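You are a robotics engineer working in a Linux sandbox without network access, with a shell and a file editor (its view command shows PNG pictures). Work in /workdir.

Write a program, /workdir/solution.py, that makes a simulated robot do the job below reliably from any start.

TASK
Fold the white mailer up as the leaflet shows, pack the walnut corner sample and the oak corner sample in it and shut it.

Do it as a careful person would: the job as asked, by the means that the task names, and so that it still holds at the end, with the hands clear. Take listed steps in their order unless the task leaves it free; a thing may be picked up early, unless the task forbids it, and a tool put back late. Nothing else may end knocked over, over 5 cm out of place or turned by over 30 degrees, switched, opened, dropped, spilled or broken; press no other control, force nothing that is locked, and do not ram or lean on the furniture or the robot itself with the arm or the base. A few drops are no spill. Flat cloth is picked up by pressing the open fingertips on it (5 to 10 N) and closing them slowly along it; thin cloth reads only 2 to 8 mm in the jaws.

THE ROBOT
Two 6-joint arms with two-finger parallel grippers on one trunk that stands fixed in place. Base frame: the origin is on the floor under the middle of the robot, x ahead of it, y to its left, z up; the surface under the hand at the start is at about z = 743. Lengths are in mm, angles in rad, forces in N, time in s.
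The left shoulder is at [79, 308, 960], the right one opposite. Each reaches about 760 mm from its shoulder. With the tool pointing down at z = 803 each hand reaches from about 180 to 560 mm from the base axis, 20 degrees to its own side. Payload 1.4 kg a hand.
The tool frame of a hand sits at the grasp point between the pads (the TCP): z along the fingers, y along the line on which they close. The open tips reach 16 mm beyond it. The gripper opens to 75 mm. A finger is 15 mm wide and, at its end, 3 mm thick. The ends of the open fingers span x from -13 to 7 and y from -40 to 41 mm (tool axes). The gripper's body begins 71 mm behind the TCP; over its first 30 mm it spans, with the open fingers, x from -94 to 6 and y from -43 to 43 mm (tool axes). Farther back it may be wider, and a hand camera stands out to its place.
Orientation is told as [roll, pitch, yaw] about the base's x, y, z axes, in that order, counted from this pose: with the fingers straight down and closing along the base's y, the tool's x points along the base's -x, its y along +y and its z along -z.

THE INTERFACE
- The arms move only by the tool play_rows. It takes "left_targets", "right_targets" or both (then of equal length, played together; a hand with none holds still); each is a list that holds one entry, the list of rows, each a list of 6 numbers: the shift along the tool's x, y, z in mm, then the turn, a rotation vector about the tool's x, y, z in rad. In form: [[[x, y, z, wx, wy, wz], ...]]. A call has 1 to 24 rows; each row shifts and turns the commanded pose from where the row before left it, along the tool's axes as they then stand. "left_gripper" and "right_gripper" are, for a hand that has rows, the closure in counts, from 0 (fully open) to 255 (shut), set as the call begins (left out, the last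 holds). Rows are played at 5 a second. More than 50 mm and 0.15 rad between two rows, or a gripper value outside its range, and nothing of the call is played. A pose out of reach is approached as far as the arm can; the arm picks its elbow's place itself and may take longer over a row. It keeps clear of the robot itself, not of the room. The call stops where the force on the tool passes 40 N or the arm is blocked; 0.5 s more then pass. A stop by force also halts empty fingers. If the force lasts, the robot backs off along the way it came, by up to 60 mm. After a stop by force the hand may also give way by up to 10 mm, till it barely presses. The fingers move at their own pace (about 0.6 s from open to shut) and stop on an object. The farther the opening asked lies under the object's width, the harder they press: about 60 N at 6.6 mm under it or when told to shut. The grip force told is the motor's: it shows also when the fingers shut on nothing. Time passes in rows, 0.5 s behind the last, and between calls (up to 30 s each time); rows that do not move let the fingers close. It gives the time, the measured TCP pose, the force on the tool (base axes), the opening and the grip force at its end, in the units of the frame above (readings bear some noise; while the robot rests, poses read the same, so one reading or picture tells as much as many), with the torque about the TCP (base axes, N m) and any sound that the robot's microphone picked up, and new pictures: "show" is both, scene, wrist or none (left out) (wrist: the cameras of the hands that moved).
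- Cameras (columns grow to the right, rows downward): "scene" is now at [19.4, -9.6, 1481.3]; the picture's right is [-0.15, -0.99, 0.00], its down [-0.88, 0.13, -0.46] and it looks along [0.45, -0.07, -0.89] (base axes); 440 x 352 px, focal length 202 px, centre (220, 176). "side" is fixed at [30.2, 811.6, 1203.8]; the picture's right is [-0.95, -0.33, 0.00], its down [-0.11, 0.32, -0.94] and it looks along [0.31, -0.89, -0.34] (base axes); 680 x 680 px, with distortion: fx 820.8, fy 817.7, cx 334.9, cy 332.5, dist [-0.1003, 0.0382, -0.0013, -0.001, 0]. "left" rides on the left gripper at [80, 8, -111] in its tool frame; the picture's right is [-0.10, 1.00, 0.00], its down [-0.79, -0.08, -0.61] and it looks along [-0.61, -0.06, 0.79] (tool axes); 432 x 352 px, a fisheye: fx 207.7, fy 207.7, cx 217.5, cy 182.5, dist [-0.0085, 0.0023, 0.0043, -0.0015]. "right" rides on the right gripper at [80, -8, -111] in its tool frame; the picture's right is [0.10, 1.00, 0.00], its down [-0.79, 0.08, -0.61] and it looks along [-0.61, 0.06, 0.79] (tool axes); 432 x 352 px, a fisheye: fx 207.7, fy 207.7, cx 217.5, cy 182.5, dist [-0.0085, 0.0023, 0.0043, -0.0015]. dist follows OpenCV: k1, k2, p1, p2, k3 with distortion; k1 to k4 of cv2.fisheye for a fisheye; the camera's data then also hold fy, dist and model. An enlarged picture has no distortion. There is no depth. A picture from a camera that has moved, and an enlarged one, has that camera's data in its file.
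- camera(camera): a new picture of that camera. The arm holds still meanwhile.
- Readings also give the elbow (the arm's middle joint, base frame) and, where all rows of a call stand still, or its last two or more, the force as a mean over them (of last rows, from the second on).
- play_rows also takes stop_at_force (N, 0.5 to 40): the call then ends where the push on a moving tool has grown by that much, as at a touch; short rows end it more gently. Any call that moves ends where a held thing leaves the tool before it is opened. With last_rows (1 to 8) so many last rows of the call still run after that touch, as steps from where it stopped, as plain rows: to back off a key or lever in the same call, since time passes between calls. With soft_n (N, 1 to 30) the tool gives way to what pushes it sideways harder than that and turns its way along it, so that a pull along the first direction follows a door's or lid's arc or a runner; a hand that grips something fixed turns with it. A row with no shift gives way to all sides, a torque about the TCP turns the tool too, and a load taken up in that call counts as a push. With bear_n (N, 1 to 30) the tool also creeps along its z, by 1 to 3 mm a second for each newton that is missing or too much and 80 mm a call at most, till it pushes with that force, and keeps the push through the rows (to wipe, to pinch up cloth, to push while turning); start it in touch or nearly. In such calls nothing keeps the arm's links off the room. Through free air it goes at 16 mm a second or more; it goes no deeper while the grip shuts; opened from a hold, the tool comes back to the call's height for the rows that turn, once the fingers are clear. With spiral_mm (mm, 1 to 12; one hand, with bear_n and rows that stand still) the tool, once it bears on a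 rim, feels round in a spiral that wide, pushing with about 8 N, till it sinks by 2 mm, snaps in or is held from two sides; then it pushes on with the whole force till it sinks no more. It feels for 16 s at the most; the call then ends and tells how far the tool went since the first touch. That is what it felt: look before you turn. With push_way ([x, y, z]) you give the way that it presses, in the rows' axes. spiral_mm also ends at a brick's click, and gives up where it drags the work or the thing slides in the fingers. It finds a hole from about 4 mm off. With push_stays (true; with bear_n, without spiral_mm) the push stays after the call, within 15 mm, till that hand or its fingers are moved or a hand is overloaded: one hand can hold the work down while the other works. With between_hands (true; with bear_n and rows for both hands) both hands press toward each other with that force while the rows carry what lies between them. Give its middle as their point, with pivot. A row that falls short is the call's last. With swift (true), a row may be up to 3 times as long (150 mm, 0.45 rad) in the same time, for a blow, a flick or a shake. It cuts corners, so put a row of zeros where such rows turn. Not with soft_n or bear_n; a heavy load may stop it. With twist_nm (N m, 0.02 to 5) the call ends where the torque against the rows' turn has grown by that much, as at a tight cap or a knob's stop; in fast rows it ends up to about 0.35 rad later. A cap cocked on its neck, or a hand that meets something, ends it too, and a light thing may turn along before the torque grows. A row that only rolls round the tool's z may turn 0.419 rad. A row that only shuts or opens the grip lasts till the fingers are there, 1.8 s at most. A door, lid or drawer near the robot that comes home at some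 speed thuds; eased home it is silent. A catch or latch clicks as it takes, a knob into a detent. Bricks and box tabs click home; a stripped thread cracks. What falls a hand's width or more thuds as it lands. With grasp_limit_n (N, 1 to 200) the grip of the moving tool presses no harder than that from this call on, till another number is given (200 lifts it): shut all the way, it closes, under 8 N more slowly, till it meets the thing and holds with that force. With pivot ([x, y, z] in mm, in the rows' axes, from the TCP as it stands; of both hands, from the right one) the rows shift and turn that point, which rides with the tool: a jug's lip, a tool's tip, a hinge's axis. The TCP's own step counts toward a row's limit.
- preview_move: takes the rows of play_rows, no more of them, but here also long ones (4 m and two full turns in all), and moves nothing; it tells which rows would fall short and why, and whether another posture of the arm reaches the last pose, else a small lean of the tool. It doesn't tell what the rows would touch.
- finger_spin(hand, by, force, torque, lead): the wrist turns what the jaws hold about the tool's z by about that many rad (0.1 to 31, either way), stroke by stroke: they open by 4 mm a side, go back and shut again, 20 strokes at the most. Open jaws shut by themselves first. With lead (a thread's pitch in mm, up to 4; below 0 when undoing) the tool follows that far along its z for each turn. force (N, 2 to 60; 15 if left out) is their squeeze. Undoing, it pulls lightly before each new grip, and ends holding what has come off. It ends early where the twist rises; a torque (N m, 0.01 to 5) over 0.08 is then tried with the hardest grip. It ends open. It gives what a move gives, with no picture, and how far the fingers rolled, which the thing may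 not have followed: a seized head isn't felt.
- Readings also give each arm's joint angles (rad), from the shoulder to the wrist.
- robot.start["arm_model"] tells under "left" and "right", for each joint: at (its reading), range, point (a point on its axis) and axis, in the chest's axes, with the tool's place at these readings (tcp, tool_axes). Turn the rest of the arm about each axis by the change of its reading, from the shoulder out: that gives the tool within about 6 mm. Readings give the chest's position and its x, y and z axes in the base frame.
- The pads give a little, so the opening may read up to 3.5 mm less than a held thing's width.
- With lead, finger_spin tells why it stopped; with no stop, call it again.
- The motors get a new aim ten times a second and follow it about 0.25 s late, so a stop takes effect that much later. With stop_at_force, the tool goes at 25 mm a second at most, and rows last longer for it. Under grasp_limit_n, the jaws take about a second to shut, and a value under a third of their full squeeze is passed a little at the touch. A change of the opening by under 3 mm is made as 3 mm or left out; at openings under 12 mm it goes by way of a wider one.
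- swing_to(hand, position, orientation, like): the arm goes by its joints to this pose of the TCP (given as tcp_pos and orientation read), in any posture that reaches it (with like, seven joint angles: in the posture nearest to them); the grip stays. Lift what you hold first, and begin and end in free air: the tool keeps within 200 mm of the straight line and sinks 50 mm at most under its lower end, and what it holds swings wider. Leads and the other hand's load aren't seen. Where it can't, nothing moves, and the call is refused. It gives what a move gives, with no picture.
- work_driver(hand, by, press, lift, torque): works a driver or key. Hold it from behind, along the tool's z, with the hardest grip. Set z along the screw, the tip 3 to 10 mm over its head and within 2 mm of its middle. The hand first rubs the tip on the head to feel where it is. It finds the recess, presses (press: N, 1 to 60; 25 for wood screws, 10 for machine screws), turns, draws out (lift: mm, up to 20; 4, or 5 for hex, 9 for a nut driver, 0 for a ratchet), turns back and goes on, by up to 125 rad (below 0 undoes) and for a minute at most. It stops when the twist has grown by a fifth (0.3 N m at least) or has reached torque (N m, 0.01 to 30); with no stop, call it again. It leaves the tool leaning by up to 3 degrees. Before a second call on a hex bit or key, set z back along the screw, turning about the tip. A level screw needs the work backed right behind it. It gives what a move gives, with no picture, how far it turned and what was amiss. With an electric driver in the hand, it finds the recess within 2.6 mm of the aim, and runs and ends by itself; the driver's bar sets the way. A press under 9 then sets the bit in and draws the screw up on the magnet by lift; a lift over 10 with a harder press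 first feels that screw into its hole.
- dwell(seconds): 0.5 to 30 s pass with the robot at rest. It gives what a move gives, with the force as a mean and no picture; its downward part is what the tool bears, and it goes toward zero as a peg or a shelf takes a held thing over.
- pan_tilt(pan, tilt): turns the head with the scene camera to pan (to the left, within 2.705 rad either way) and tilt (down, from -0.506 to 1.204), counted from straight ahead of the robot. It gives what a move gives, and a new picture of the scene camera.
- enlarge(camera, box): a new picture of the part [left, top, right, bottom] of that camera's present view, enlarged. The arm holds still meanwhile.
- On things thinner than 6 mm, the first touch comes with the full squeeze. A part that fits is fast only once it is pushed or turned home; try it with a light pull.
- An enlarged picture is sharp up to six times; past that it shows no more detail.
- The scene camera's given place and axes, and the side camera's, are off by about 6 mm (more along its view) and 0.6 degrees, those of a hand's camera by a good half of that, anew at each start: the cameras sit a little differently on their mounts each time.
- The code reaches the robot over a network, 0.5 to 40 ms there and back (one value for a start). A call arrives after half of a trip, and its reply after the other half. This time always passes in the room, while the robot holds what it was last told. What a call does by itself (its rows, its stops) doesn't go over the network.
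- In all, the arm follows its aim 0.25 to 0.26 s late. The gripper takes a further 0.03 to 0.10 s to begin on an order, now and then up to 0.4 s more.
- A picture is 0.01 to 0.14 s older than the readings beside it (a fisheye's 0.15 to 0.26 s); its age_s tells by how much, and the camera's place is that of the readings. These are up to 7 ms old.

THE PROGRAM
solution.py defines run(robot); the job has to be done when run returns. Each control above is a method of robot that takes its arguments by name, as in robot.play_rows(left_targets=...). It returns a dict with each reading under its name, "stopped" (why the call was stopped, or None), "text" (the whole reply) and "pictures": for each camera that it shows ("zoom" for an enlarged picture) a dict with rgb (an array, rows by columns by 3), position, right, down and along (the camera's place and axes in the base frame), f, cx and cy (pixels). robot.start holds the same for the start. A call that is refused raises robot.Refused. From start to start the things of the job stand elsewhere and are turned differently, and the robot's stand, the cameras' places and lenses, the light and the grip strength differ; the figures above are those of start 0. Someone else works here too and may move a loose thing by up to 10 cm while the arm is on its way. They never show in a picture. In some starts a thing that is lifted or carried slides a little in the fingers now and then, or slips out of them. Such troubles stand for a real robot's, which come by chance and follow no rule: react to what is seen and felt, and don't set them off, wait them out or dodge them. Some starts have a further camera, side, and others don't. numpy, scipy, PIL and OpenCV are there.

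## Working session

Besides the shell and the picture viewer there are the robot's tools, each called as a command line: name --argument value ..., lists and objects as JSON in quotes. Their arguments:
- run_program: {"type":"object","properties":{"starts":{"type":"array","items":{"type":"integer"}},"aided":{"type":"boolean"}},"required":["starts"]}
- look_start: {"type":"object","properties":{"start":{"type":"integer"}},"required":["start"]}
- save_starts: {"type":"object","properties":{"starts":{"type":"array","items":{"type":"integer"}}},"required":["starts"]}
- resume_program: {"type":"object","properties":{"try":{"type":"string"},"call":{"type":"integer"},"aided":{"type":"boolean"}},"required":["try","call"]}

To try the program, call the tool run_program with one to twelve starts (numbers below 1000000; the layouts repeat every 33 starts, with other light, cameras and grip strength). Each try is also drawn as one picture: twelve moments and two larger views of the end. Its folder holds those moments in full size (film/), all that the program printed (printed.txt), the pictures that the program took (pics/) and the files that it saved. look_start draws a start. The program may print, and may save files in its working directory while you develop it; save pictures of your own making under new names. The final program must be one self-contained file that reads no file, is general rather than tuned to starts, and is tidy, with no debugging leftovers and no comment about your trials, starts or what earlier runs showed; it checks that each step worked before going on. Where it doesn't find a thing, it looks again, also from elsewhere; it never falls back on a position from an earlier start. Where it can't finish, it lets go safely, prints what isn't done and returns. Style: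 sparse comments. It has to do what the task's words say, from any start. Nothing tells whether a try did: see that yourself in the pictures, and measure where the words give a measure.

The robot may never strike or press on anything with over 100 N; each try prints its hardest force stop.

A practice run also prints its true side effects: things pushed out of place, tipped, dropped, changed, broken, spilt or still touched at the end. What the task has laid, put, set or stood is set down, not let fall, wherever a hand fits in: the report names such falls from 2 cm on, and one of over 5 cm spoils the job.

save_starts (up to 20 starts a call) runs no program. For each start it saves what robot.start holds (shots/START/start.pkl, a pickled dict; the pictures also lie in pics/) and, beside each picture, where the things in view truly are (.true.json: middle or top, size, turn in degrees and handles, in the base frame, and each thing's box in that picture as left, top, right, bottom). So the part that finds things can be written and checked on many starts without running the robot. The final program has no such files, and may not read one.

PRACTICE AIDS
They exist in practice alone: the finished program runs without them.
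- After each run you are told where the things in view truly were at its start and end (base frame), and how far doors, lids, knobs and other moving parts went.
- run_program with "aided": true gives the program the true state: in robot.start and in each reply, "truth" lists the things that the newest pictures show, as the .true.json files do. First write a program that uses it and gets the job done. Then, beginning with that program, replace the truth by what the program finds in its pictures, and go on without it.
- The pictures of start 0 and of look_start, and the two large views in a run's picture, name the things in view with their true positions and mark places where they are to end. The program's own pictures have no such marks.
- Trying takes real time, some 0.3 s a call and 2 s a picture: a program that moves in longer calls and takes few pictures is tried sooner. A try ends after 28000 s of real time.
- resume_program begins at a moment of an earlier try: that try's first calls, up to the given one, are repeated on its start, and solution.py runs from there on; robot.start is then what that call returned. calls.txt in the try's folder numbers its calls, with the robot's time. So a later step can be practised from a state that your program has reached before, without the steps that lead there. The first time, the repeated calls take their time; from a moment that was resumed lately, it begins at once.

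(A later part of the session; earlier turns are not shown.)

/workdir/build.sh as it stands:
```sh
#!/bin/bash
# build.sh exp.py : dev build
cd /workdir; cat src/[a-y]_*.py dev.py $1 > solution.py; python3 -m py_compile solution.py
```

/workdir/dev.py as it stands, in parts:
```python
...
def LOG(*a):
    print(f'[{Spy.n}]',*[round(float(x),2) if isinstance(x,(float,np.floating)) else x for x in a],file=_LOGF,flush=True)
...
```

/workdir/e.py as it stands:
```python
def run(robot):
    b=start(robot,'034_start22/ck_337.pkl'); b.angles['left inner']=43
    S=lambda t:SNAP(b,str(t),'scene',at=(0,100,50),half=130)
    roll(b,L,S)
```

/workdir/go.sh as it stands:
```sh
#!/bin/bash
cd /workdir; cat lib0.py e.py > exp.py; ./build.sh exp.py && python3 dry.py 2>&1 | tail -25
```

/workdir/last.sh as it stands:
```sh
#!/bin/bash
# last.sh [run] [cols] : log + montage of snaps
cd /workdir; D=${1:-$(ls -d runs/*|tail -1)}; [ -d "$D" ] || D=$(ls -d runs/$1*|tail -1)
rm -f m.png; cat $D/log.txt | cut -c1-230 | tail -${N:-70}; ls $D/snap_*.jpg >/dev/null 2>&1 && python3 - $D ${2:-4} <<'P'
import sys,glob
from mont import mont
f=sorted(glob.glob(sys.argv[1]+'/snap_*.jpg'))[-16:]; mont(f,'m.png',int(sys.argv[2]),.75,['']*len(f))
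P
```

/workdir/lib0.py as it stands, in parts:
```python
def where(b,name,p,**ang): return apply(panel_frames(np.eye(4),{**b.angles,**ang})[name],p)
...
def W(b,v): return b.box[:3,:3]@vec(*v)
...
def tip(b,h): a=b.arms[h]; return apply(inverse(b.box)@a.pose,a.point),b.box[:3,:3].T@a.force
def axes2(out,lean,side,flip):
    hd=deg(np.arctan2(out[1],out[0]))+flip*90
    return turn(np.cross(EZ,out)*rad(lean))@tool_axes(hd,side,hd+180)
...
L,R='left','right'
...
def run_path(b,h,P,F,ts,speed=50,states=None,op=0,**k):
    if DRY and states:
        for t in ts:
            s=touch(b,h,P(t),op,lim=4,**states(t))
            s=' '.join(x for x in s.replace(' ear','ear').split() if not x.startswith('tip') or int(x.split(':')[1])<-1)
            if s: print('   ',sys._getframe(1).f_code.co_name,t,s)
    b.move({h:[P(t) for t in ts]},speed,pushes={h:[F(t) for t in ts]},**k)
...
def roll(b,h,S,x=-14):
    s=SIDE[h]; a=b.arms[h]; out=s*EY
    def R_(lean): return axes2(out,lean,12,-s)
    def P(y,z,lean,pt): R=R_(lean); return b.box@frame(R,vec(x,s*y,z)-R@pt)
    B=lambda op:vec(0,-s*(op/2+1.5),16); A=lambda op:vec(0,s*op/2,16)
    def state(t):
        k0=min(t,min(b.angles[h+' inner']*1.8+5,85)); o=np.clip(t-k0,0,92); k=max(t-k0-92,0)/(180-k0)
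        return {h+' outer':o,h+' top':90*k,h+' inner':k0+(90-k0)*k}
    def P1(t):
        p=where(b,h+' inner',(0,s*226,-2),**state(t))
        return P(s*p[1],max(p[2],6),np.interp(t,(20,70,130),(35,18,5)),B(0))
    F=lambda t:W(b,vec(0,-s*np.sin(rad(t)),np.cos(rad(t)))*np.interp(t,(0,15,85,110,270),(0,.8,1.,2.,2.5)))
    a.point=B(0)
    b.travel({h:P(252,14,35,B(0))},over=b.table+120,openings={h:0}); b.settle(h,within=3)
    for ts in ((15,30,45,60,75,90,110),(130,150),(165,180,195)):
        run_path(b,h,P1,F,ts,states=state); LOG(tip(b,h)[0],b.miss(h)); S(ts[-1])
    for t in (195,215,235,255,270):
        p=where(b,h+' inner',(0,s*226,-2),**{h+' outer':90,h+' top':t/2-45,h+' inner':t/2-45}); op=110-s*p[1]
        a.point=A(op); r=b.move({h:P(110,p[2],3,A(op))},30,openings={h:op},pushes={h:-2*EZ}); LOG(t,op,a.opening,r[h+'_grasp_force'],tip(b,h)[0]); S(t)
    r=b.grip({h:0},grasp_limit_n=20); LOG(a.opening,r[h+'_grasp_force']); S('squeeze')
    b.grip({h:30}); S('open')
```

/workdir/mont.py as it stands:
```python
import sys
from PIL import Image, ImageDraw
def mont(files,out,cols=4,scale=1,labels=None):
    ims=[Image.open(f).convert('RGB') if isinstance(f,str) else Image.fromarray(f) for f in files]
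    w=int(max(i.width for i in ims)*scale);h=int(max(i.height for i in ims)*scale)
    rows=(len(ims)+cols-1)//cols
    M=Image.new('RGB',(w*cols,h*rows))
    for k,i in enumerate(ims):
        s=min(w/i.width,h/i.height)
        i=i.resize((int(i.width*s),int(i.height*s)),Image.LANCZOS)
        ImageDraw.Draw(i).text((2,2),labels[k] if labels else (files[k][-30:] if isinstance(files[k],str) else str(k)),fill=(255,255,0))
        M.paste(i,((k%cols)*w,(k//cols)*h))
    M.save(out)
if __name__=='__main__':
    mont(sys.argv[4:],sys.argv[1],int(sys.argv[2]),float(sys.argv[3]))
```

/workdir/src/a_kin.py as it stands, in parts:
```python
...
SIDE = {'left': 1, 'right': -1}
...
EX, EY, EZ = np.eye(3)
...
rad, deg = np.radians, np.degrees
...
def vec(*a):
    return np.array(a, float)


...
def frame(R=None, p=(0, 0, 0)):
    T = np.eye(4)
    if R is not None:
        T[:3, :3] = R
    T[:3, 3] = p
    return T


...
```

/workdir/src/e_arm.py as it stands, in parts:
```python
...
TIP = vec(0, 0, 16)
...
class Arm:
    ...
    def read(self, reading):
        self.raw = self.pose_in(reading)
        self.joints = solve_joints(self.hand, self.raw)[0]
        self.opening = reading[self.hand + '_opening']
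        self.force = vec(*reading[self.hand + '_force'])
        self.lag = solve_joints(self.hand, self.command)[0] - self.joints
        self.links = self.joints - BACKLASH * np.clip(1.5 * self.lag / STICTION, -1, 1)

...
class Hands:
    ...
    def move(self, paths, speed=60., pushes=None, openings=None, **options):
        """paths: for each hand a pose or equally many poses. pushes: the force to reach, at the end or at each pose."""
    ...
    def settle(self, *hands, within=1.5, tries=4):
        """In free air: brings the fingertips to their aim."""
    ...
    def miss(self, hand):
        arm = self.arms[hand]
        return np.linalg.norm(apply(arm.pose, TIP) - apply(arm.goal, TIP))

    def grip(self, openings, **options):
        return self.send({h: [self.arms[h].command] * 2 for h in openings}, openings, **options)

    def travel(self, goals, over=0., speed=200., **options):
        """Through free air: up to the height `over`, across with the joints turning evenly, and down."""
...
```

```bash
cd /workdir && ./last.sh
```

```text
[341] [-10.5 146.4  79.1] 10.0
[342] SNAP 110 [404.0, -43.0, 758.0] 8.0 tilt 0 back=69 front=73 Lbe=73 Lfe=75 Linner=48 Lwing=2 Rbe=-1 Rfe=-5
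[343] [-17.   90.3  85.6] 6.91
[344] SNAP 150 [404.0, -43.0, 758.0] 8.0 tilt 0 back=69 front=73 Lbe=73 Lfe=75 Linner=47 Lwing=2 Rbe=-1 Rfe=-5
[345] [-17.7  64.1  53.8] 9.63
[346] SNAP 195 [404.0, -43.0, 758.0] 8.0 tilt 0 back=69 front=73 Lbe=73 Lfe=75 Linner=47 Rbe=-1 Rfe=-5
[347] 195 53.9 54.3 0.0 [-17.6 109.8  52.1]
[348] SNAP 195 [404.0, -43.0, 758.0] 8.0 tilt 0 back=69 front=73 Lbe=73 Lfe=75 Linner=47 Rbe=-1 Rfe=-5
[349] 215 48.13 48.3 0.2 [-18.9 110.7  36.9]
[350] SNAP 215 [404.0, -43.0, 758.0] 8.0 tilt 0 back=69 front=73 Lbe=73 Lfe=75 Linner=47 Rbe=-1 Rfe=-5
[351] 235 37.3 36.5 0.0 [-17.4 112.4  23.9]
[352] SNAP 235 [404.0, -43.0, 758.0] 8.0 tilt 0 back=69 front=73 Lbe=73 Lfe=67 Linner=47 Rbe=-1 Rfe=-5
[353] 255 22.77 24.3 0.1 [-16.8 111.8  15.7]
[354] SNAP 255 [404.0, -43.0, 758.0] 8.0 tilt 0 back=69 front=73 Lbe=73 Lfe=63 Linner=47 Rbe=-1 Rfe=-5
[355] 270 10.5 12.2 0.0 [-18.1 111.2  12.2]
[356] SNAP 270 [404.0, -43.0, 758.0] 8.0 tilt 0 back=69 front=73 Lbe=73 Lfe=61 Linner=47 Rbe=-1 Rfe=-5
[357] 0.0 39.7
[358] SNAP squeeze [404.0, -43.0, 758.0] 8.0 tilt 0 back=69 front=73 Lbe=73 Lfe=61 Linner=47 Rbe=-1 Rfe=-5
[360] SNAP open [404.0, -43.0, 758.0] 8.0 tilt 0 back=69 front=73 Lbe=73 Lfe=54 Linner=47 Rbe=-1 Rfe=-5
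```

View /workdir/m.png

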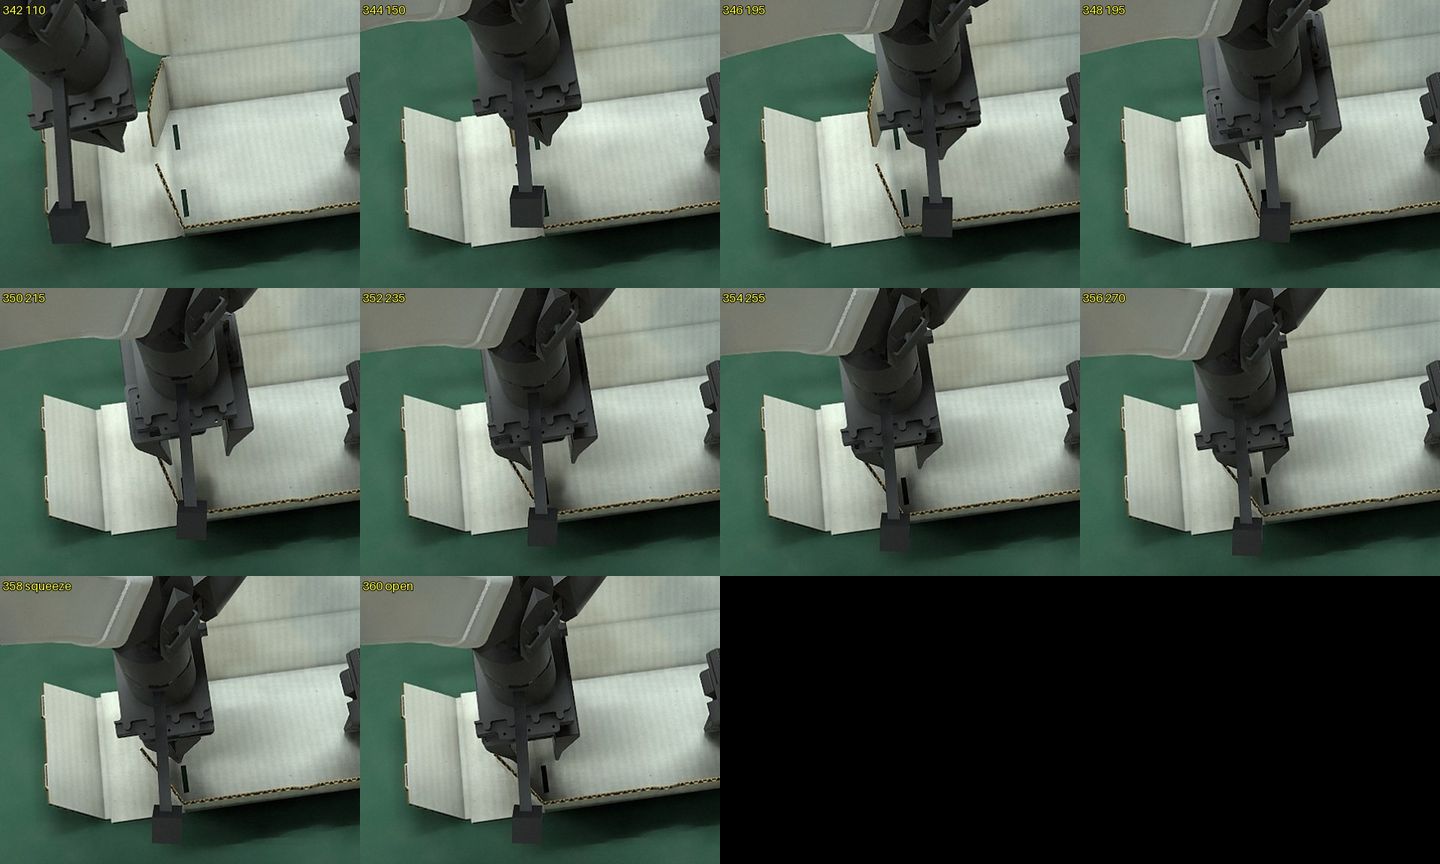

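```bash
cd /workdir && cat >> lib0.py <<'P'
def roll(b,h,S,x=-14):
    s=SIDE[h]; a=b.arms[h]; out=s*EY; k0=b.angles[h+' inner']
    def P(y,z,lean,pt): R=axes2(out,lean,12,-s); return b.box@frame(R,vec(x,s*y,z)-R@pt)
    B=lambda op:vec(0,-s*(op/2+1),16)
    st=lambda o,k:{h+' outer':o,h+' top':max(0,k-90),h+' inner':min(k,90)}
    def Q(t):
        o,k,u,lean,op=t; p=where(b,h+' inner',(0,s*(178+u),-2),**st(o,k))
        return P(s*p[1],max(p[2],5),lean,B(op))
    def F(t):
        o,k,u,lean,op=t; w=o+np.interp(k,(60,120),(20,120))
        return W(b,vec(0,-s*np.sin(rad(w)),np.cos(rad(w)))*np.interp(o,(0,10,90),(0,1.2,2.)))
    def go(ts,speed=40):
        op=ts[-1][-1]; a.point=B(op)
        run_path(b,h,Q,F,ts,speed,states=lambda t:st(*t[:2]),op=op,openings={h:op}); LOG(ts[-1],tip(b,h)[0],b.miss(h),a.opening); S(ts[-1])
    a.point=B(0)
    b.travel({h:P(255,14,60,B(0))},over=b.table+120,openings={h:0}); b.settle(h,within=3)
    go([(0,k0-25,30,60,0),(0,k0,20,60,0),(15,k0+5,20,60,0),(30,k0+5,20,60,0)])
    go([(45,k0+5,20,60,0),(60,k0+5,20,60,0)])
    go([(75,k0+5,20,60,20),(90,k0+5,20,60,40)])
    go([(90,75,24,58,42),(90,90,28,50,42)])
    go([(90,120,32,32,40)])
    go([(90,150,34,16,26)])
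    go([(90,180,36,2,10)])
    r=b.grip({h:0},grasp_limit_n=20); LOG(a.opening,r[h+'_grasp_force']); S('squeeze')
    b.grip({h:30}); S('open')
P
./go.sh
```

```text
    go (0, 43, 20, 60, 0) fing/Linner:-1
    go (90, 150, 34, 16, 26) fing/Lfrontear:3
    go (90, 180, 36, 2, 10) fing/Lfrontear:3 fing/Louter:2 fing/Ltop:0 fing/Linner:0
dry ok
```

resume_program --try "034_start22" --call 337 --aided true

```text
start 22: the program ran to its end; ended at 537 s after 20 calls; force stops 0; side effects: sample mailer is still touched; picture: runs/038_start22/film.png
truly, at the start (base frame, mm): white mailer middle [394.0, 32.0, 758.0], turned -81.0 degrees; walnut corner sample middle [514.0, 326.0, 766.0], turned -88.0 degrees; white mailer inside top [398.0, 32.0, 759.0], turned -81.0 degrees; oak corner sample middle [520.0, -260.0, 766.0], turned -50.0 degrees; white mailer left front ear middle [277.0, 150.0, 758.0], turned to -0.0 degrees (shut 90.0, open 0.0); white mailer left outer wall middle [372.0, 170.0, 758.0], turned to 0.0 degrees (shut 90.0, open 0.0); white mailer left wall top middle [366.0, 204.0, 758.0], turned to -0.0 degrees (shut 90.0, open 0.0); white mailer left inner wall middle [361.0, 238.0, 758.0], turned to -0.0 degrees (shut 90.0, open 0.0); white mailer front wall middle [297.0, 16.0, 758.0], turned to 0.0 degrees (shut 90.0, open 0.0); white mailer left back ear middle [468.0, 180.0, 758.0], turned to 0.0 degrees (shut 90.0, open 0.0); white mailer back wall middle [491.0, 47.0, 758.0], turned to 0.0 degrees (shut 90.0, open 0.0); white mailer right front ear middle [320.0, -117.0, 758.0], turned to -0.0 degrees (shut 90.0, open 0.0); white mailer left lid wing middle [568.0, 182.0, 758.0], turned to 0.0 degrees (shut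 90.0, open 0.0); white mailer right outer wall middle [416.0, -106.0, 758.0], turned to 0.0 degrees (shut 90.0, open 0.0); white mailer lid middle [586.0, 63.0, 758.0], turned to -0.0 degrees (shut 90.0, open 0.0); packing work board middle [523.0, -49.0, 752.0], turned -81.0 degrees
truly, at the end (base frame, mm): white mailer middle [405.0, -42.0, 758.0], turned -82.0 degrees; walnut corner sample middle [514.0, 326.0, 766.0], turned -88.0 degrees; white mailer inside top [409.0, -42.0, 759.0], turned -82.0 degrees; oak corner sample middle [539.0, -287.0, 766.0], turned -43.0 degrees; white mailer left front ear middle [342.0, 63.0, 795.0], turned to 74.7 degrees (shut 90.0, open 0.0); white mailer left outer wall middle [386.0, 96.0, 758.0], turned to 0.0 degrees (shut 90.0, open 0.0); white mailer left back ear middle [440.0, 77.0, 796.0], turned to 72.7 degrees (shut 90.0, open 0.0); white mailer right outer wall middle [423.0, -181.0, 758.0], turned to 0.1 degrees (shut 90.0, open 0.0); white mailer left wall top middle [381.0, 131.0, 758.0], turned to -0.4 degrees (shut 90.0, open 0.0); white mailer left inner wall middle [378.0, 155.0, 781.0], turned to 47.8 degrees (shut 90.0, open 0.0); white mailer front wall middle [330.0, -52.0, 788.0], turned to 72.8 degrees (shut 90.0, open 0.0); white mailer right front ear middle [345.0, -186.0, 786.0], turned to -5.1 degrees (shut 90.0, open 0.0); white mailer right wall top middle [428.0, -216.0, 758.0], turned to -0.2 degrees (shut 90.0, open 0.0); white mailer back wall middle [482.0, -32.0, 788.0], turned to 69.3 degrees (shut 90.0, open 0.0); white mailer right back ear middle [500.0, -166.0, 786.0], turned to -1.3 degrees (shut 90.0, open 0.0); packing work board middle [523.0, -49.0, 752.0], turned -81.0 degrees
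truly, parts that move: white mailer left front ear turns from 90 (shut) to 0 (open) degrees: -0 at the start, -0 to 87.9 on the way, 74.7 at the end; white mailer left outer wall turns from 90 (shut) to 0 (open) degrees: 0 at the start, 0 to 10.3 on the way, 0 at the end; white mailer left wall top turns from 90 (shut) to 0 (open) degrees: -0 at the start, -0.4 to 7.7 on the way, -0.4 at the end; white mailer left inner wall turns from 90 (shut) to 0 (open) degrees: -0 at the start, -0 to 80 on the way, 47.8 at the end; white mailer front wall turns from 90 (shut) to 0 (open) degrees: 0 at the start, 0 to 73.3 on the way, 72.8 at the end; white mailer left back ear turns from 90 (shut) to 0 (open) degrees: 0 at the start, 0 to 72.7 on the way, 72.7 at the end; white mailer back wall turns from 90 (shut) to 0 (open) degrees: 0 at the start, 0 to 69.3 on the way, 69.3 at the end; white mailer right front ear turns from 90 (shut) to 0 (open) degrees: -0 at the start, -5.1 to -0 on the way, -5.1 at the end
```

```bash
cd /workdir && ./last.sh
```

```text
[340] (30, 48, 20, 60, 0) [-11.8 173.1  60.6] 7.14 0.0
[341] SNAP (30, 48, 20, 60, 0) [404.0, -43.0, 758.0] 8.0 tilt 0 back=69 front=73 Lbe=73 Lfe=75 Linner=80 Louter=10 Ltop=8 Rbe=-1 Rfe=-5
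[342] (60, 48, 20, 60, 0) [-15.9 135.6  86. ] 7.0 0.0
[343] SNAP (60, 48, 20, 60, 0) [404.0, -43.0, 758.0] 8.0 tilt 0 back=69 front=73 Lbe=73 Lfe=75 Linner=48 Lwing=2 Rbe=-1 Rfe=-5
[344] (90, 48, 20, 60, 40) [-20.9  93.9  81.2] 7.83 39.9
[345] SNAP (90, 48, 20, 60, 40) [404.0, -43.0, 758.0] 8.0 tilt 0 back=69 front=73 Lbe=73 Lfe=83 Linner=48 Rbe=-1 Rfe=-5
[346] (90, 90, 28, 50, 42) [-15.5  82.5  70.2] 3.22 42.9
[347] SNAP (90, 90, 28, 50, 42) [404.0, -43.0, 758.0] 8.0 tilt 0 back=69 front=73 Lbe=73 Lfe=87 Linner=48 Rbe=-1 Rfe=-5
[348] (90, 120, 32, 32, 40) [-19.1  82.5  45.9] 11.91 39.9
[349] SNAP (90, 120, 32, 32, 40) [404.0, -43.0, 758.0] 8.0 tilt 0 back=69 front=73 Lbe=73 Lfe=78 Linner=48 Rbe=-1 Rfe=-5
[350] (90, 150, 34, 16, 26) [-19.3  94.5  29.6] 14.58 25.1
[351] SNAP (90, 150, 34, 16, 26) [404.0, -43.0, 758.0] 8.0 tilt 0 back=69 front=73 Lbe=73 Lfe=77 Linner=48 Rbe=-1 Rfe=-5
[352] (90, 180, 36, 2, 10) [-18.7 107.7  22.8] 10.42 10.3
[353] SNAP (90, 180, 36, 2, 10) [404.0, -43.0, 758.0] 8.0 tilt 0 back=69 front=73 Lbe=73 Lfe=79 Linner=48 Rbe=-1 Rfe=-5
[354] 2.3 22.4
[355] SNAP squeeze [405.0, -42.0, 758.0] 8.0 tilt 0 back=69 front=73 Lbe=73 Lfe=88 Linner=48 Rbe=-1 Rfe=-5
[357] SNAP open [405.0, -42.0, 758.0] 8.0 tilt 0 back=69 front=73 Lbe=73 Lfe=75 Linner=48 Rbe=-1 Rfe=-5
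```

View /workdir/m.png

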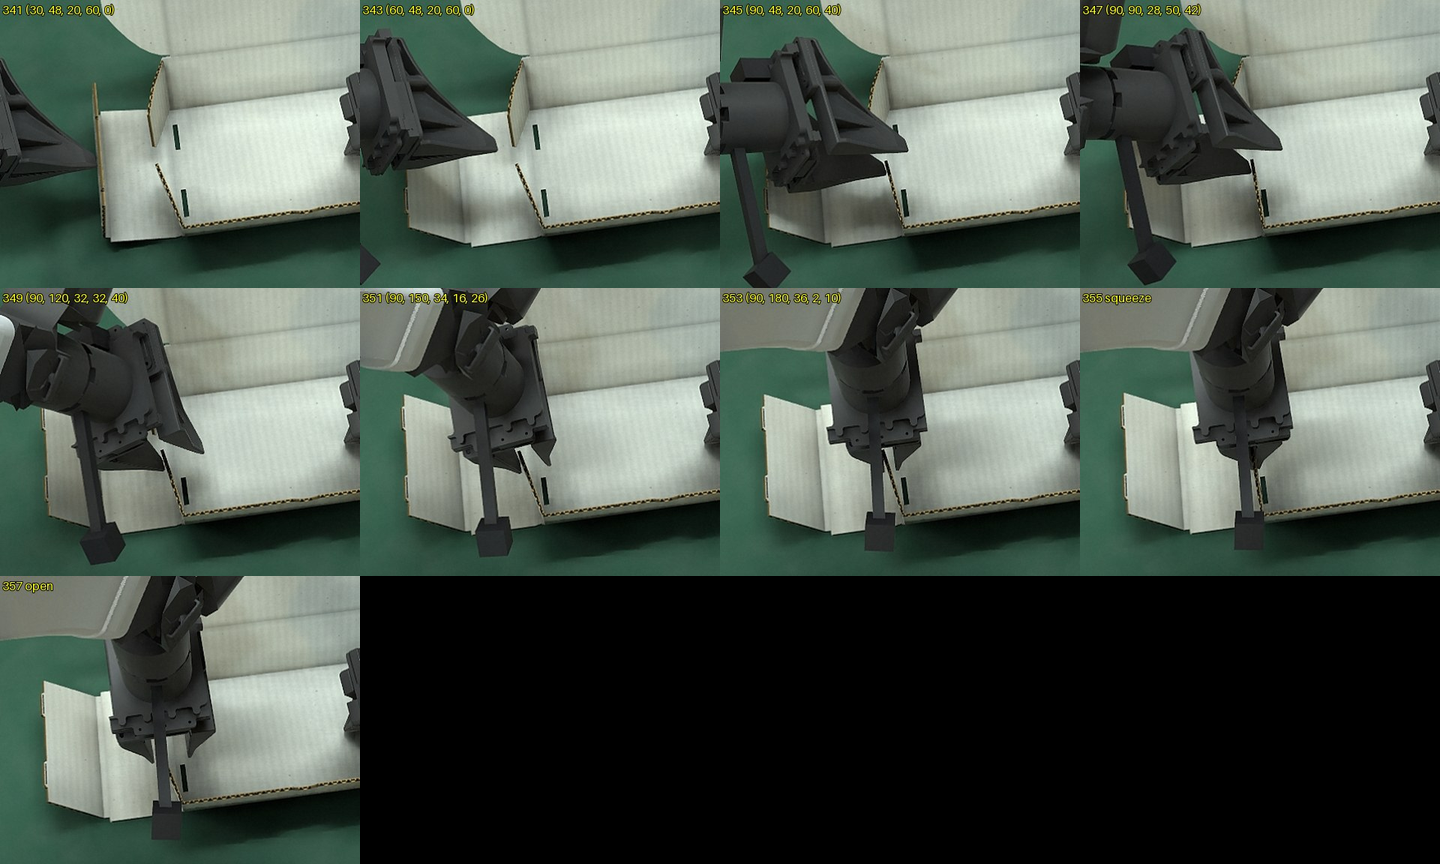

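```bash
cd /workdir && python3 - <<'P'
s=open('lib0.py').read()
i=s.rindex("    go([(0,k0-25"); j=s.rindex("    go([(90,120,32")
s=s[:i]+"""    go([(0,20,30,60,0),(0,45,14,60,0),(5,75,14,60,0),(15,80,14,60,0),(30,80,14,60,0)])
    go([(45,80,14,60,0),(60,80,14,60,0)])
    go([(75,80,14,60,20),(90,80,16,60,36)])
    go([(90,90,22,58,42),(90,100,28,45,42)])
"""+s[j:]
s=s.replace("w=o+np.interp(k,(60,120),(20,120))","w=o+np.interp(k,(80,120),(60,120))")
open('lib0.py','w').write(s)
P
./go.sh
```

```text
    go (0, 20, 30, 60, 0) fing/Linner:3
    go (0, 45, 14, 60, 0) fing/Linner:-1
    go (90, 150, 34, 16, 26) fing/Lfrontear:3
    go (90, 180, 36, 2, 10) fing/Lfrontear:3 fing/Louter:2 fing/Ltop:0 fing/Linner:0
dry ok
```

resume_program --try "034_start22" --call 337 --aided true

```text
start 22: the program ran to its end; ended at 536 s after 20 calls; force stops 0; side effects: sample mailer is still touched; sample mailer left inner is still touched; picture: runs/039_start22/film.png
truly, at the start (base frame, mm): white mailer middle [394.0, 32.0, 758.0], turned -81.0 degrees; walnut corner sample middle [514.0, 326.0, 766.0], turned -88.0 degrees; white mailer inside top [398.0, 32.0, 759.0], turned -81.0 degrees; oak corner sample middle [520.0, -260.0, 766.0], turned -50.0 degrees; white mailer left front ear middle [277.0, 150.0, 758.0], turned to -0.0 degrees (shut 90.0, open 0.0); white mailer left outer wall middle [372.0, 170.0, 758.0], turned to 0.0 degrees (shut 90.0, open 0.0); white mailer left wall top middle [366.0, 204.0, 758.0], turned to -0.0 degrees (shut 90.0, open 0.0); white mailer left inner wall middle [361.0, 238.0, 758.0], turned to -0.0 degrees (shut 90.0, open 0.0); white mailer front wall middle [297.0, 16.0, 758.0], turned to 0.0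 degrees (shut 90.0, open 0.0); white mailer left back ear middle [468.0, 180.0, 758.0], turned to 0.0 degrees (shut 90.0, open 0.0); white mailer back wall middle [491.0, 47.0, 758.0], turned to 0.0 degrees (shut 90.0, open 0.0); white mailer right front ear middle [320.0, -117.0, 758.0], turned to -0.0 degrees (shut 90.0, open 0.0); white mailer left lid wing middle [568.0, 182.0, 758.0], turned to 0.0 degrees (shut 90.0, open 0.0); white mailer right outer wall middle [416.0, -106.0, 758.0], turned to 0.0 degrees (shut 90.0, open 0.0); white mailer lid middle [586.0, 63.0, 758.0], turned to -0.0 degrees (shut 90.0, open 0.0); packing work board middle [523.0, -49.0, 752.0], turned -81.0 degrees
truly, at the end (base frame, mm): white mailer middle [404.0, -43.0, 758.0], turned -82.0 degrees; walnut corner sample middle [514.0, 326.0, 766.0], turned -88.0 degrees; white mailer inside top [408.0, -42.0, 759.0], turned -82.0 degrees; oak corner sample middle [539.0, -287.0, 766.0], turned -43.0 degrees; white mailer left inner wall middle [394.0, 33.0, 819.0], turned to 94.8 degrees (shut 90.0, open 0.0); white mailer left wall top middle [390.0, 63.0, 824.0], turned to 11.0 degrees (shut 90.0, open 0.0); white mailer left outer wall middle [389.0, 64.0, 790.0], turned to 90.2 degrees (shut 90.0, open 0.0); white mailer left front ear middle [348.0, 55.0, 793.0], turned to 89.8 degrees (shut 90.0, open 0.0); white mailer right outer wall middle [424.0, -182.0, 758.0], turned to 0.0 degrees (shut 90.0, open 0.0); white mailer left back ear middle [441.0, 45.0, 789.0], turned to 138.7 degrees (shut 90.0, open 0.0); white mailer front wall middle [334.0, -53.0, 789.0], turned to 80.6 degrees (shut 90.0, open 0.0); white mailer right front ear middle [350.0, -187.0, 787.0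], turned to -5.1 degrees (shut 90.0, open 0.0); white mailer back wall middle [472.0, -33.0, 790.0], turned to 87.5 degrees (shut 90.0, open 0.0); white mailer right back ear middle [491.0, -167.0, 788.0], turned to -1.3 degrees (shut 90.0, open 0.0); white mailer right wall top middle [429.0, -216.0, 758.0], turned to -0.2 degrees (shut 90.0, open 0.0); white mailer left lid wing middle [459.0, 86.0, 887.0], turned to -0.5 degrees (shut 90.0, open 0.0)
truly, parts that move: white mailer left front ear turns from 90 (shut) to 0 (open) degrees: -0 at the start, -0 to 126.9 on the way, 89.8 at the end; white mailer left outer wall turns from 90 (shut) to 0 (open) degrees: 0 at the start, 0 to 91.5 on the way, 90.2 at the end; white mailer left wall top turns from 90 (shut) to 0 (open) degrees: -0 at the start, -0.3 to 11 on the way, 11 at the end; white mailer left inner wall turns from 90 (shut) to 0 (open) degrees: -0 at the start, -0 to 96.4 on the way, 94.8 at the end; white mailer front wall turns from 90 (shut) to 0 (open) degrees: 0 at the start, 0 to 80.8 on the way, 80.6 at the end; white mailer left back ear turns from 90 (shut) to 0 (open) degrees: 0 at the start, 0 to 147.9 on the way, 138.7 at the end; white mailer back wall turns from 90 (shut) to 0 (open) degrees: 0 at the start, 0 to 89 on the way, 87.5 at the end; white mailer right front ear turns from 90 (shut) to 0 (open) degrees: -0 at the start, -5.1 to -0 on the way, -5.1 at the end
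```

```bash
cd /workdir && ./last.sh
```

```text
[340] (30, 80, 14, 60, 0) [-11.  168.   51.7] 4.77 0.0
[341] SNAP (30, 80, 14, 60, 0) [404.0, -43.0, 758.0] 8.0 tilt 0 back=69 front=73 Lbe=73 Lfe=75 Linner=63 Louter=31 Ltop=5 Rbe=-1 Rfe=-5
[342] (60, 80, 14, 60, 0) [-13.6 134.8  73.1] 2.37 0.0
[343] SNAP (60, 80, 14, 60, 0) [404.0, -43.0, 758.0] 8.0 tilt 0 back=69 front=73 Lbe=73 Lfe=76 Linner=77 Lwing=2 Louter=54 Ltop=8 Rbe=-1 Rfe=-5
[344] (90, 80, 16, 60, 36) [-14.1  85.2 101.8] 28.01 35.3
[345] SNAP (90, 80, 16, 60, 36) [404.0, -43.0, 758.0] 8.0 tilt 0 back=77 front=78 Lbe=135 Lfe=127 Linner=96 Lwing=2 Louter=78 Ltop=11 Rbe=-1 Rfe=-5
[346] (90, 100, 28, 45, 42) [-13.7  63.8 101.5] 37.21 41.8
[347] SNAP (90, 100, 28, 45, 42) [404.0, -43.0, 758.0] 8.0 tilt 0 back=83 front=81 Lbe=144 Lfe=89 Linner=95 Lwing=2 Louter=87 Ltop=10 Rbe=-1 Rfe=-5
[348] (90, 120, 32, 32, 40) [-14.   52.1  90.9] 42.58 40.3
[349] SNAP (90, 120, 32, 32, 40) [404.0, -43.0, 758.0] 8.0 tilt 0 back=89 front=81 Lbe=148 Lfe=96 Linner=95 Louter=91 Ltop=10 Rbe=-1 Rfe=-5
[350] (90, 150, 34, 16, 26) [-12.   56.1  73.9] 44.32 25.8
[351] SNAP (90, 150, 34, 16, 26) [404.0, -43.0, 758.0] 8.0 tilt 0 back=89 front=81 Lbe=142 Lfe=98 Linner=95 Louter=92 Ltop=10 Rbe=-1 Rfe=-5
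[352] (90, 180, 36, 2, 10) [-10.1  68.   63.4] 47.56 9.5
[353] SNAP (90, 180, 36, 2, 10) [404.0, -43.0, 758.0] 8.0 tilt 0 back=89 front=81 Lbe=142 Lfe=98 Linner=95 Louter=92 Ltop=11 Rbe=-1 Rfe=-5
[354] 0.0 40.3
[355] SNAP squeeze [404.0, -43.0, 758.0] 8.0 tilt 0 back=89 front=81 Lbe=142 Lfe=98 Linner=94 Louter=92 Ltop=11 Rbe=-1 Rfe=-5
[357] SNAP open [404.0, -43.0, 758.0] 8.0 tilt 0 back=88 front=81 Lbe=139 Lfe=90 Linner=95 Louter=90 Ltop=11 Rbe=-1 Rfe=-5
```

View /workdir/m.png

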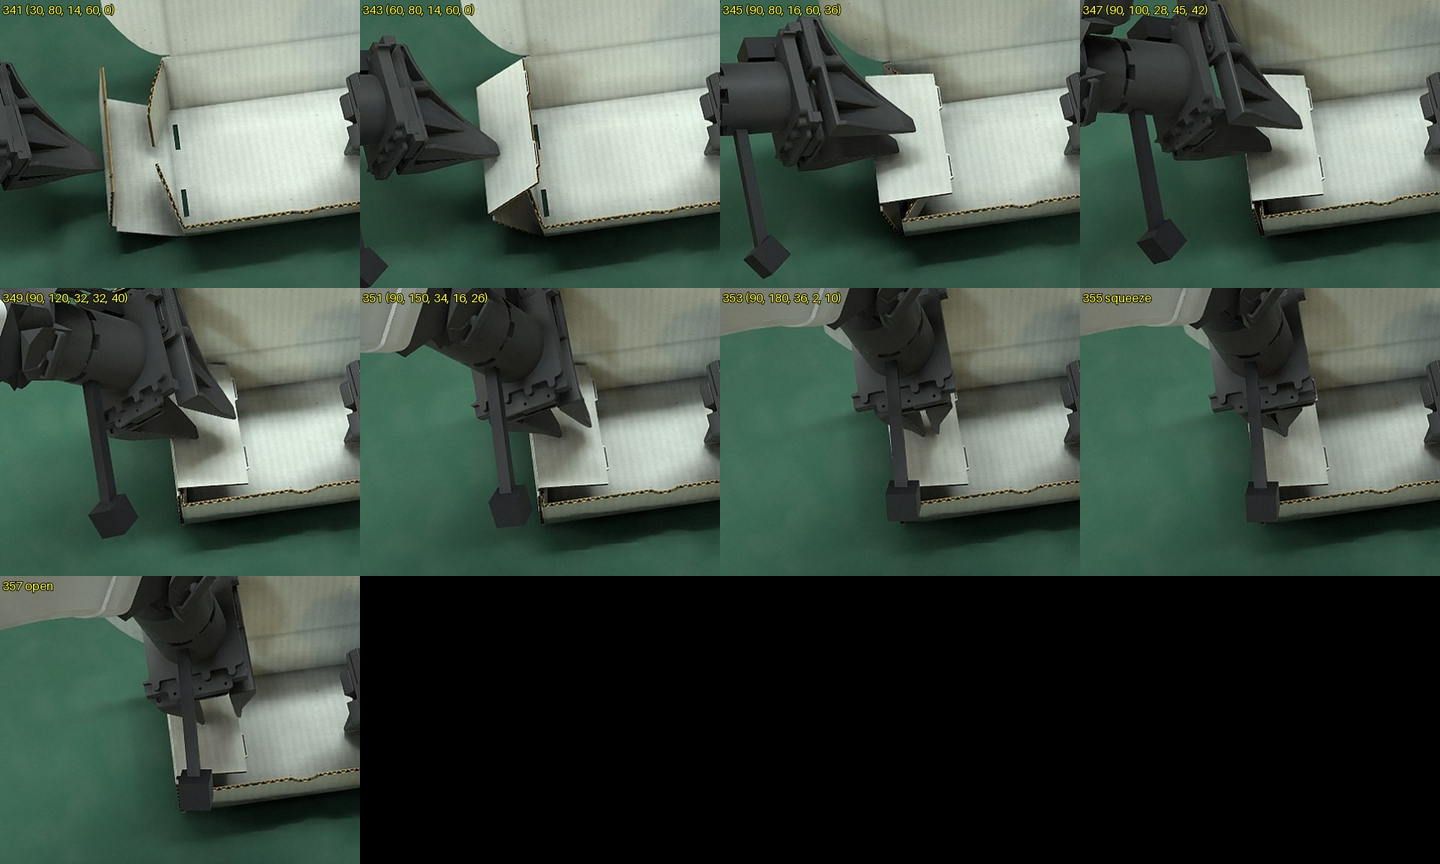

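```bash
cd /workdir && python3 - <<'P'
s=open('lib0.py').read()
i=s.rindex("    go([(0,20,30,60,0)"); j=s.rindex("    r=b.grip({h:0},grasp")
s=s[:i]+"""    go([(0,20,30,60,0),(0,45,14,60,0),(5,75,14,60,0),(15,80,14,60,0),(27,80,14,60,0)])
    go([(30,80,14,60,42),(45,80,14,60,42),(60,80,16,60,42)])
    go([(75,80,18,60,42),(90,85,20,56,42)])
    go([(90,100,24,45,42),(90,120,28,32,42)])
    go([(90,150,32,16,28)])
    go([(90,170,36,6,16)])
    go([(90,180,46,2,14)])
"""+s[j:]
open('lib0.py','w').write(s)
P
./go.sh
```

```text
    go (0, 20, 30, 60, 0) fing/Linner:3
    go (0, 45, 14, 60, 0) fing/Linner:-1
    go (90, 170, 36, 6, 16) fing/Ltop:3 fing/Linner:3
    go (90, 180, 46, 2, 14) fing/Lfrontear:2 fing/Ltop:-1 fing/Linner:-1
dry ok
```

resume_program --try "034_start22" --call 337 --aided true

```text
start 22: the program ran to its end; ended at 542 s after 20 calls; force stops 0; side effects: sample mailer is still touched; sample mailer left side is still touched; sample mailer left inner is still touched; picture: runs/040_start22/film.png
truly, at the start (base frame, mm): white mailer middle [394.0, 32.0, 758.0], turned -81.0 degrees; walnut corner sample middle [514.0, 326.0, 766.0], turned -88.0 degrees; white mailer inside top [398.0, 32.0, 759.0], turned -81.0 degrees; oak corner sample middle [520.0, -260.0, 766.0], turned -50.0 degrees; white mailer left front ear middle [277.0, 150.0, 758.0], turned to -0.0 degrees (shut 90.0, open 0.0); white mailer left outer wall middle [372.0, 170.0, 758.0], turned to 0.0 degrees (shut 90.0, open 0.0); white mailer left wall top middle [366.0, 204.0, 758.0], turned to -0.0 degrees (shut 90.0, open 0.0); white mailer left inner wall middle [361.0, 238.0, 758.0], turned to -0.0 degrees (shut 90.0, open 0.0);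 white mailer front wall middle [297.0, 16.0, 758.0], turned to 0.0 degrees (shut 90.0, open 0.0); white mailer left back ear middle [468.0, 180.0, 758.0], turned to 0.0 degrees (shut 90.0, open 0.0); white mailer back wall middle [491.0, 47.0, 758.0], turned to 0.0 degrees (shut 90.0, open 0.0); white mailer right front ear middle [320.0, -117.0, 758.0], turned to -0.0 degrees (shut 90.0, open 0.0); white mailer left lid wing middle [568.0, 182.0, 758.0], turned to 0.0 degrees (shut 90.0, open 0.0); white mailer right outer wall middle [416.0, -106.0, 758.0], turned to 0.0 degrees (shut 90.0, open 0.0); white mailer lid middle [586.0, 63.0, 758.0], turned to -0.0 degrees (shut 90.0, open 0.0); packing work board middle [523.0, -49.0, 752.0], turned -81.0 degrees
truly, at the end (base frame, mm): white mailer middle [405.0, -43.0, 758.0], turned -82.0 degrees; walnut corner sample middle [514.0, 326.0, 766.0], turned -88.0 degrees; white mailer inside top [408.0, -42.0, 759.0], turned -82.0 degrees; oak corner sample middle [539.0, -287.0, 766.0], turned -43.0 degrees; white mailer left wall top middle [390.0, 63.0, 824.0], turned to 8.7 degrees (shut 90.0, open 0.0); white mailer left inner wall middle [394.0, 34.0, 816.0], turned to 102.2 degrees (shut 90.0, open 0.0); white mailer left outer wall middle [390.0, 64.0, 790.0], turned to 90.8 degrees (shut 90.0, open 0.0); white mailer left front ear middle [344.0, 54.0, 795.0], turned to 91.6 degrees (shut 90.0, open 0.0); white mailer left back ear middle [437.0, 67.0, 796.0], turned to 91.3 degrees (shut 90.0, open 0.0); white mailer right outer wall middle [424.0, -182.0, 758.0], turned to 0.0 degrees (shut 90.0, open 0.0); white mailer front wall middle [330.0, -53.0, 788.0], turned to 73.4 degrees (shut 90.0, open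 0.0); white mailer right front ear middle [346.0, -187.0, 786.0], turned to -5.1 degrees (shut 90.0, open 0.0); white mailer right wall top middle [429.0, -216.0, 758.0], turned to -0.2 degrees (shut 90.0, open 0.0); white mailer back wall middle [480.0, -32.0, 788.0], turned to 72.7 degrees (shut 90.0, open 0.0); white mailer right back ear middle [499.0, -166.0, 787.0], turned to -1.3 degrees (shut 90.0, open 0.0); white mailer left lid wing middle [490.0, 91.0, 882.0], turned to 1.4 degrees (shut 90.0, open 0.0)
truly, parts that move: white mailer left front ear turns from 90 (shut) to 0 (open) degrees: -0 at the start, -0 to 95.8 on the way, 91.6 at the end; white mailer left outer wall turns from 90 (shut) to 0 (open) degrees: 0 at the start, 0 to 91.9 on the way, 90.8 at the end; white mailer left wall top turns from 90 (shut) to 0 (open) degrees: -0 at the start, -0.3 to 10.6 on the way, 8.7 at the end; white mailer left inner wall turns from 90 (shut) to 0 (open) degrees: -0 at the start, -0 to 105 on the way, 102.2 at the end; white mailer front wall turns from 90 (shut) to 0 (open) degrees: 0 at the start, 0 to 73.4 on the way, 73.4 at the end; white mailer left back ear turns from 90 (shut) to 0 (open) degrees: 0 at the start, 0 to 94.6 on the way, 91.3 at the end; white mailer back wall turns from 90 (shut) to 0 (open) degrees: 0 at the start, 0 to 72.7 on the way, 72.7 at the end; white mailer right front ear turns from 90 (shut) to 0 (open) degrees: -0 at the start, -5.1 to -0 on the way, -5.1 at the end
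```

```bash
cd /workdir && ./last.sh
```

```text
[340] (27, 80, 14, 60, 0) [-10.3 170.7  48.4] 5.24 0.0
[341] SNAP (27, 80, 14, 60, 0) [404.0, -43.0, 758.0] 8.0 tilt 0 back=69 front=73 Lbe=73 Lfe=75 Linner=61 Louter=29 Ltop=5 Rbe=-1 Rfe=-5
[342] (60, 80, 16, 60, 42) [-15.9 133.9  73.4] 2.82 41.4
[343] SNAP (60, 80, 16, 60, 42) [404.0, -43.0, 758.0] 8.0 tilt 0 back=69 front=73 Lbe=73 Lfe=75 Linner=82 Louter=48 Ltop=9 Rbe=-1 Rfe=-5
[344] (90, 85, 20, 56, 42) [-14.8  88.9  77.5] 3.89 42.2
[345] SNAP (90, 85, 20, 56, 42) [404.0, -43.0, 758.0] 8.0 tilt 0 back=69 front=73 Lbe=88 Lfe=89 Linner=73 Lwing=2 Louter=87 Ltop=6 Rbe=-1 Rfe=-5
[346] (90, 120, 28, 32, 42) [-12.6  76.8  66.7] 9.85 41.8
[347] SNAP (90, 120, 28, 32, 42) [404.0, -43.0, 758.0] 8.0 tilt 0 back=69 front=73 Lbe=95 Lfe=96 Linner=84 Lwing=2 Louter=92 Ltop=11 Rbe=-1 Rfe=-5
[348] (90, 150, 32, 16, 28) [-12.4  79.7  63.4] 23.41 31.9
[349] SNAP (90, 150, 32, 16, 28) [404.0, -43.0, 758.0] 8.0 tilt 0 back=70 front=73 Lbe=92 Lfe=93 Linner=93 Lwing=2 Louter=91 Ltop=6 Rbe=-1 Rfe=-5
[350] (90, 170, 36, 6, 16) [-12.7  85.5  61.4] 32.63 30.4
[351] SNAP (90, 170, 36, 6, 16) [404.0, -43.0, 758.0] 8.0 tilt 0 back=70 front=73 Lbe=92 Lfe=92 Linner=95 Lwing=2 Louter=91 Ltop=7 Rbe=-1 Rfe=-5
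[352] (90, 180, 46, 2, 14) [-12.8  86.8  60. ] 43.99 30.0
[353] SNAP (90, 180, 46, 2, 14) [404.0, -43.0, 758.0] 8.0 tilt 0 back=71 front=73 Lbe=91 Lfe=92 Linner=97 Lwing=1 Louter=91 Ltop=7 Rbe=-1 Rfe=-5
[354] 27.0 18.7
[355] SNAP squeeze [405.0, -43.0, 758.0] 8.0 tilt 0 back=72 front=73 Lbe=90 Lfe=91 Linner=105 Lwing=1 Louter=90 Ltop=3 Rbe=-1 Rfe=-5
[357] SNAP open [405.0, -43.0, 758.0] 8.0 tilt 0 back=73 front=73 Lbe=91 Lfe=92 Linner=102 Lwing=1 Louter=91 Ltop=9 Rbe=-1 Rfe=-5
```

View /workdir/m.png

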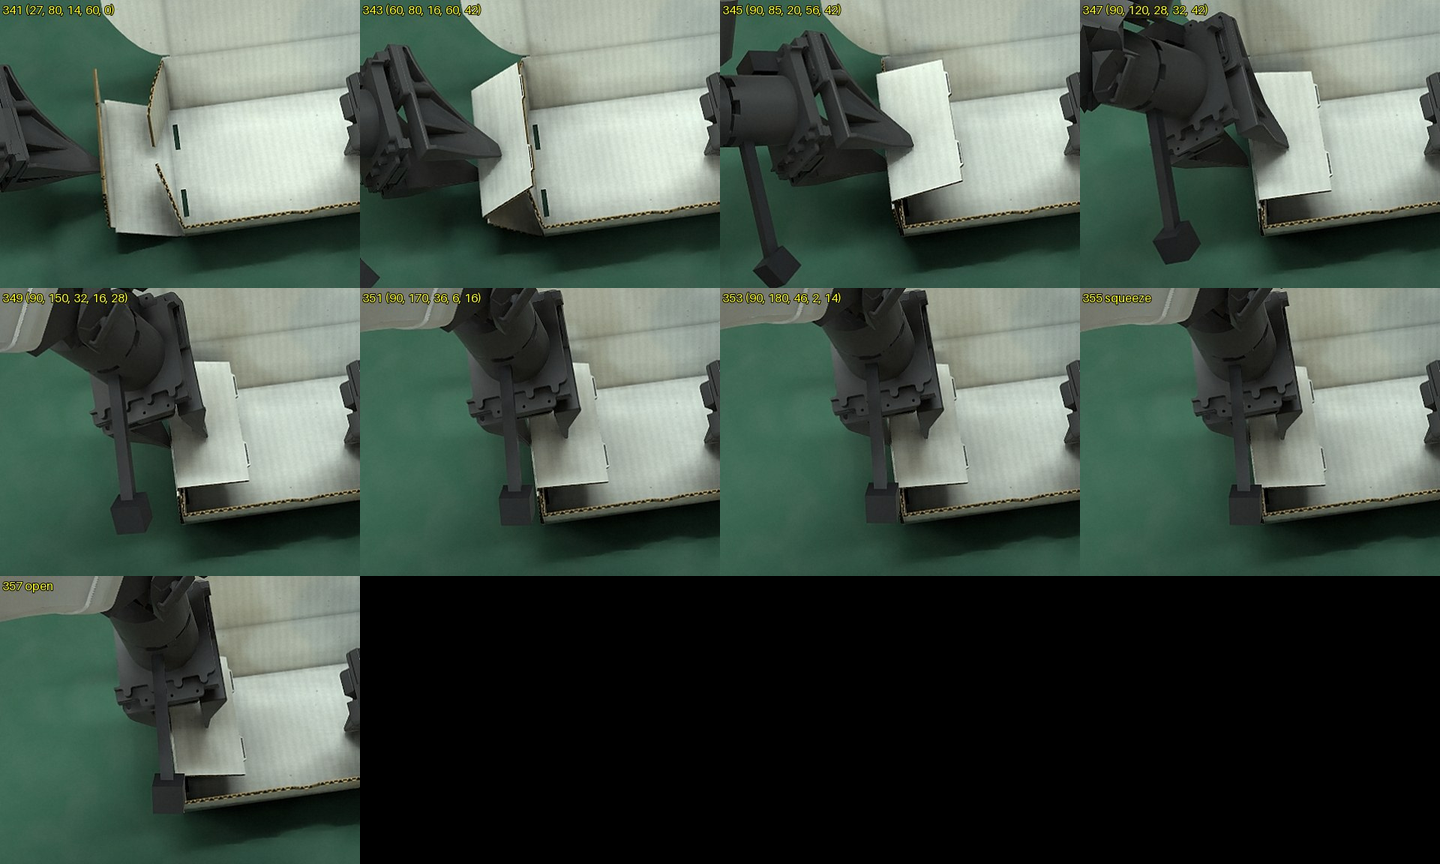

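```bash
cd /workdir && python3 - <<'P'
s=open('lib0.py').read()
i=s.rindex("    go([(90,100,24,45,42)"); j=s.rindex("    r=b.grip({h:0},grasp")
s=s[:i]+"""    A=lambda op:vec(0,s*op/2,16)
    for z,lean,op,f in ((24,50,66,1),(22,38,66,6),(20,26,54,7),(20,15,38,7),(18,6,22,7),(16,2,14,5)):
        a.point=A(op); T=P(110,z,lean,A(op)); a.point=TIP
        r=b.move({h:T},30,openings={h:op},pushes={h:f*T[:3,2]}); a.point=A(op); LOG(op,a.opening,r[h+'_grasp_force'],tip(b,h)[0]); S(op)
"""+s[j:]
open('lib0.py','w').write(s)
P
./go.sh
```

```text
    go (0, 20, 30, 60, 0) fing/Linner:3
    go (0, 45, 14, 60, 0) fing/Linner:-1
dry ok
```

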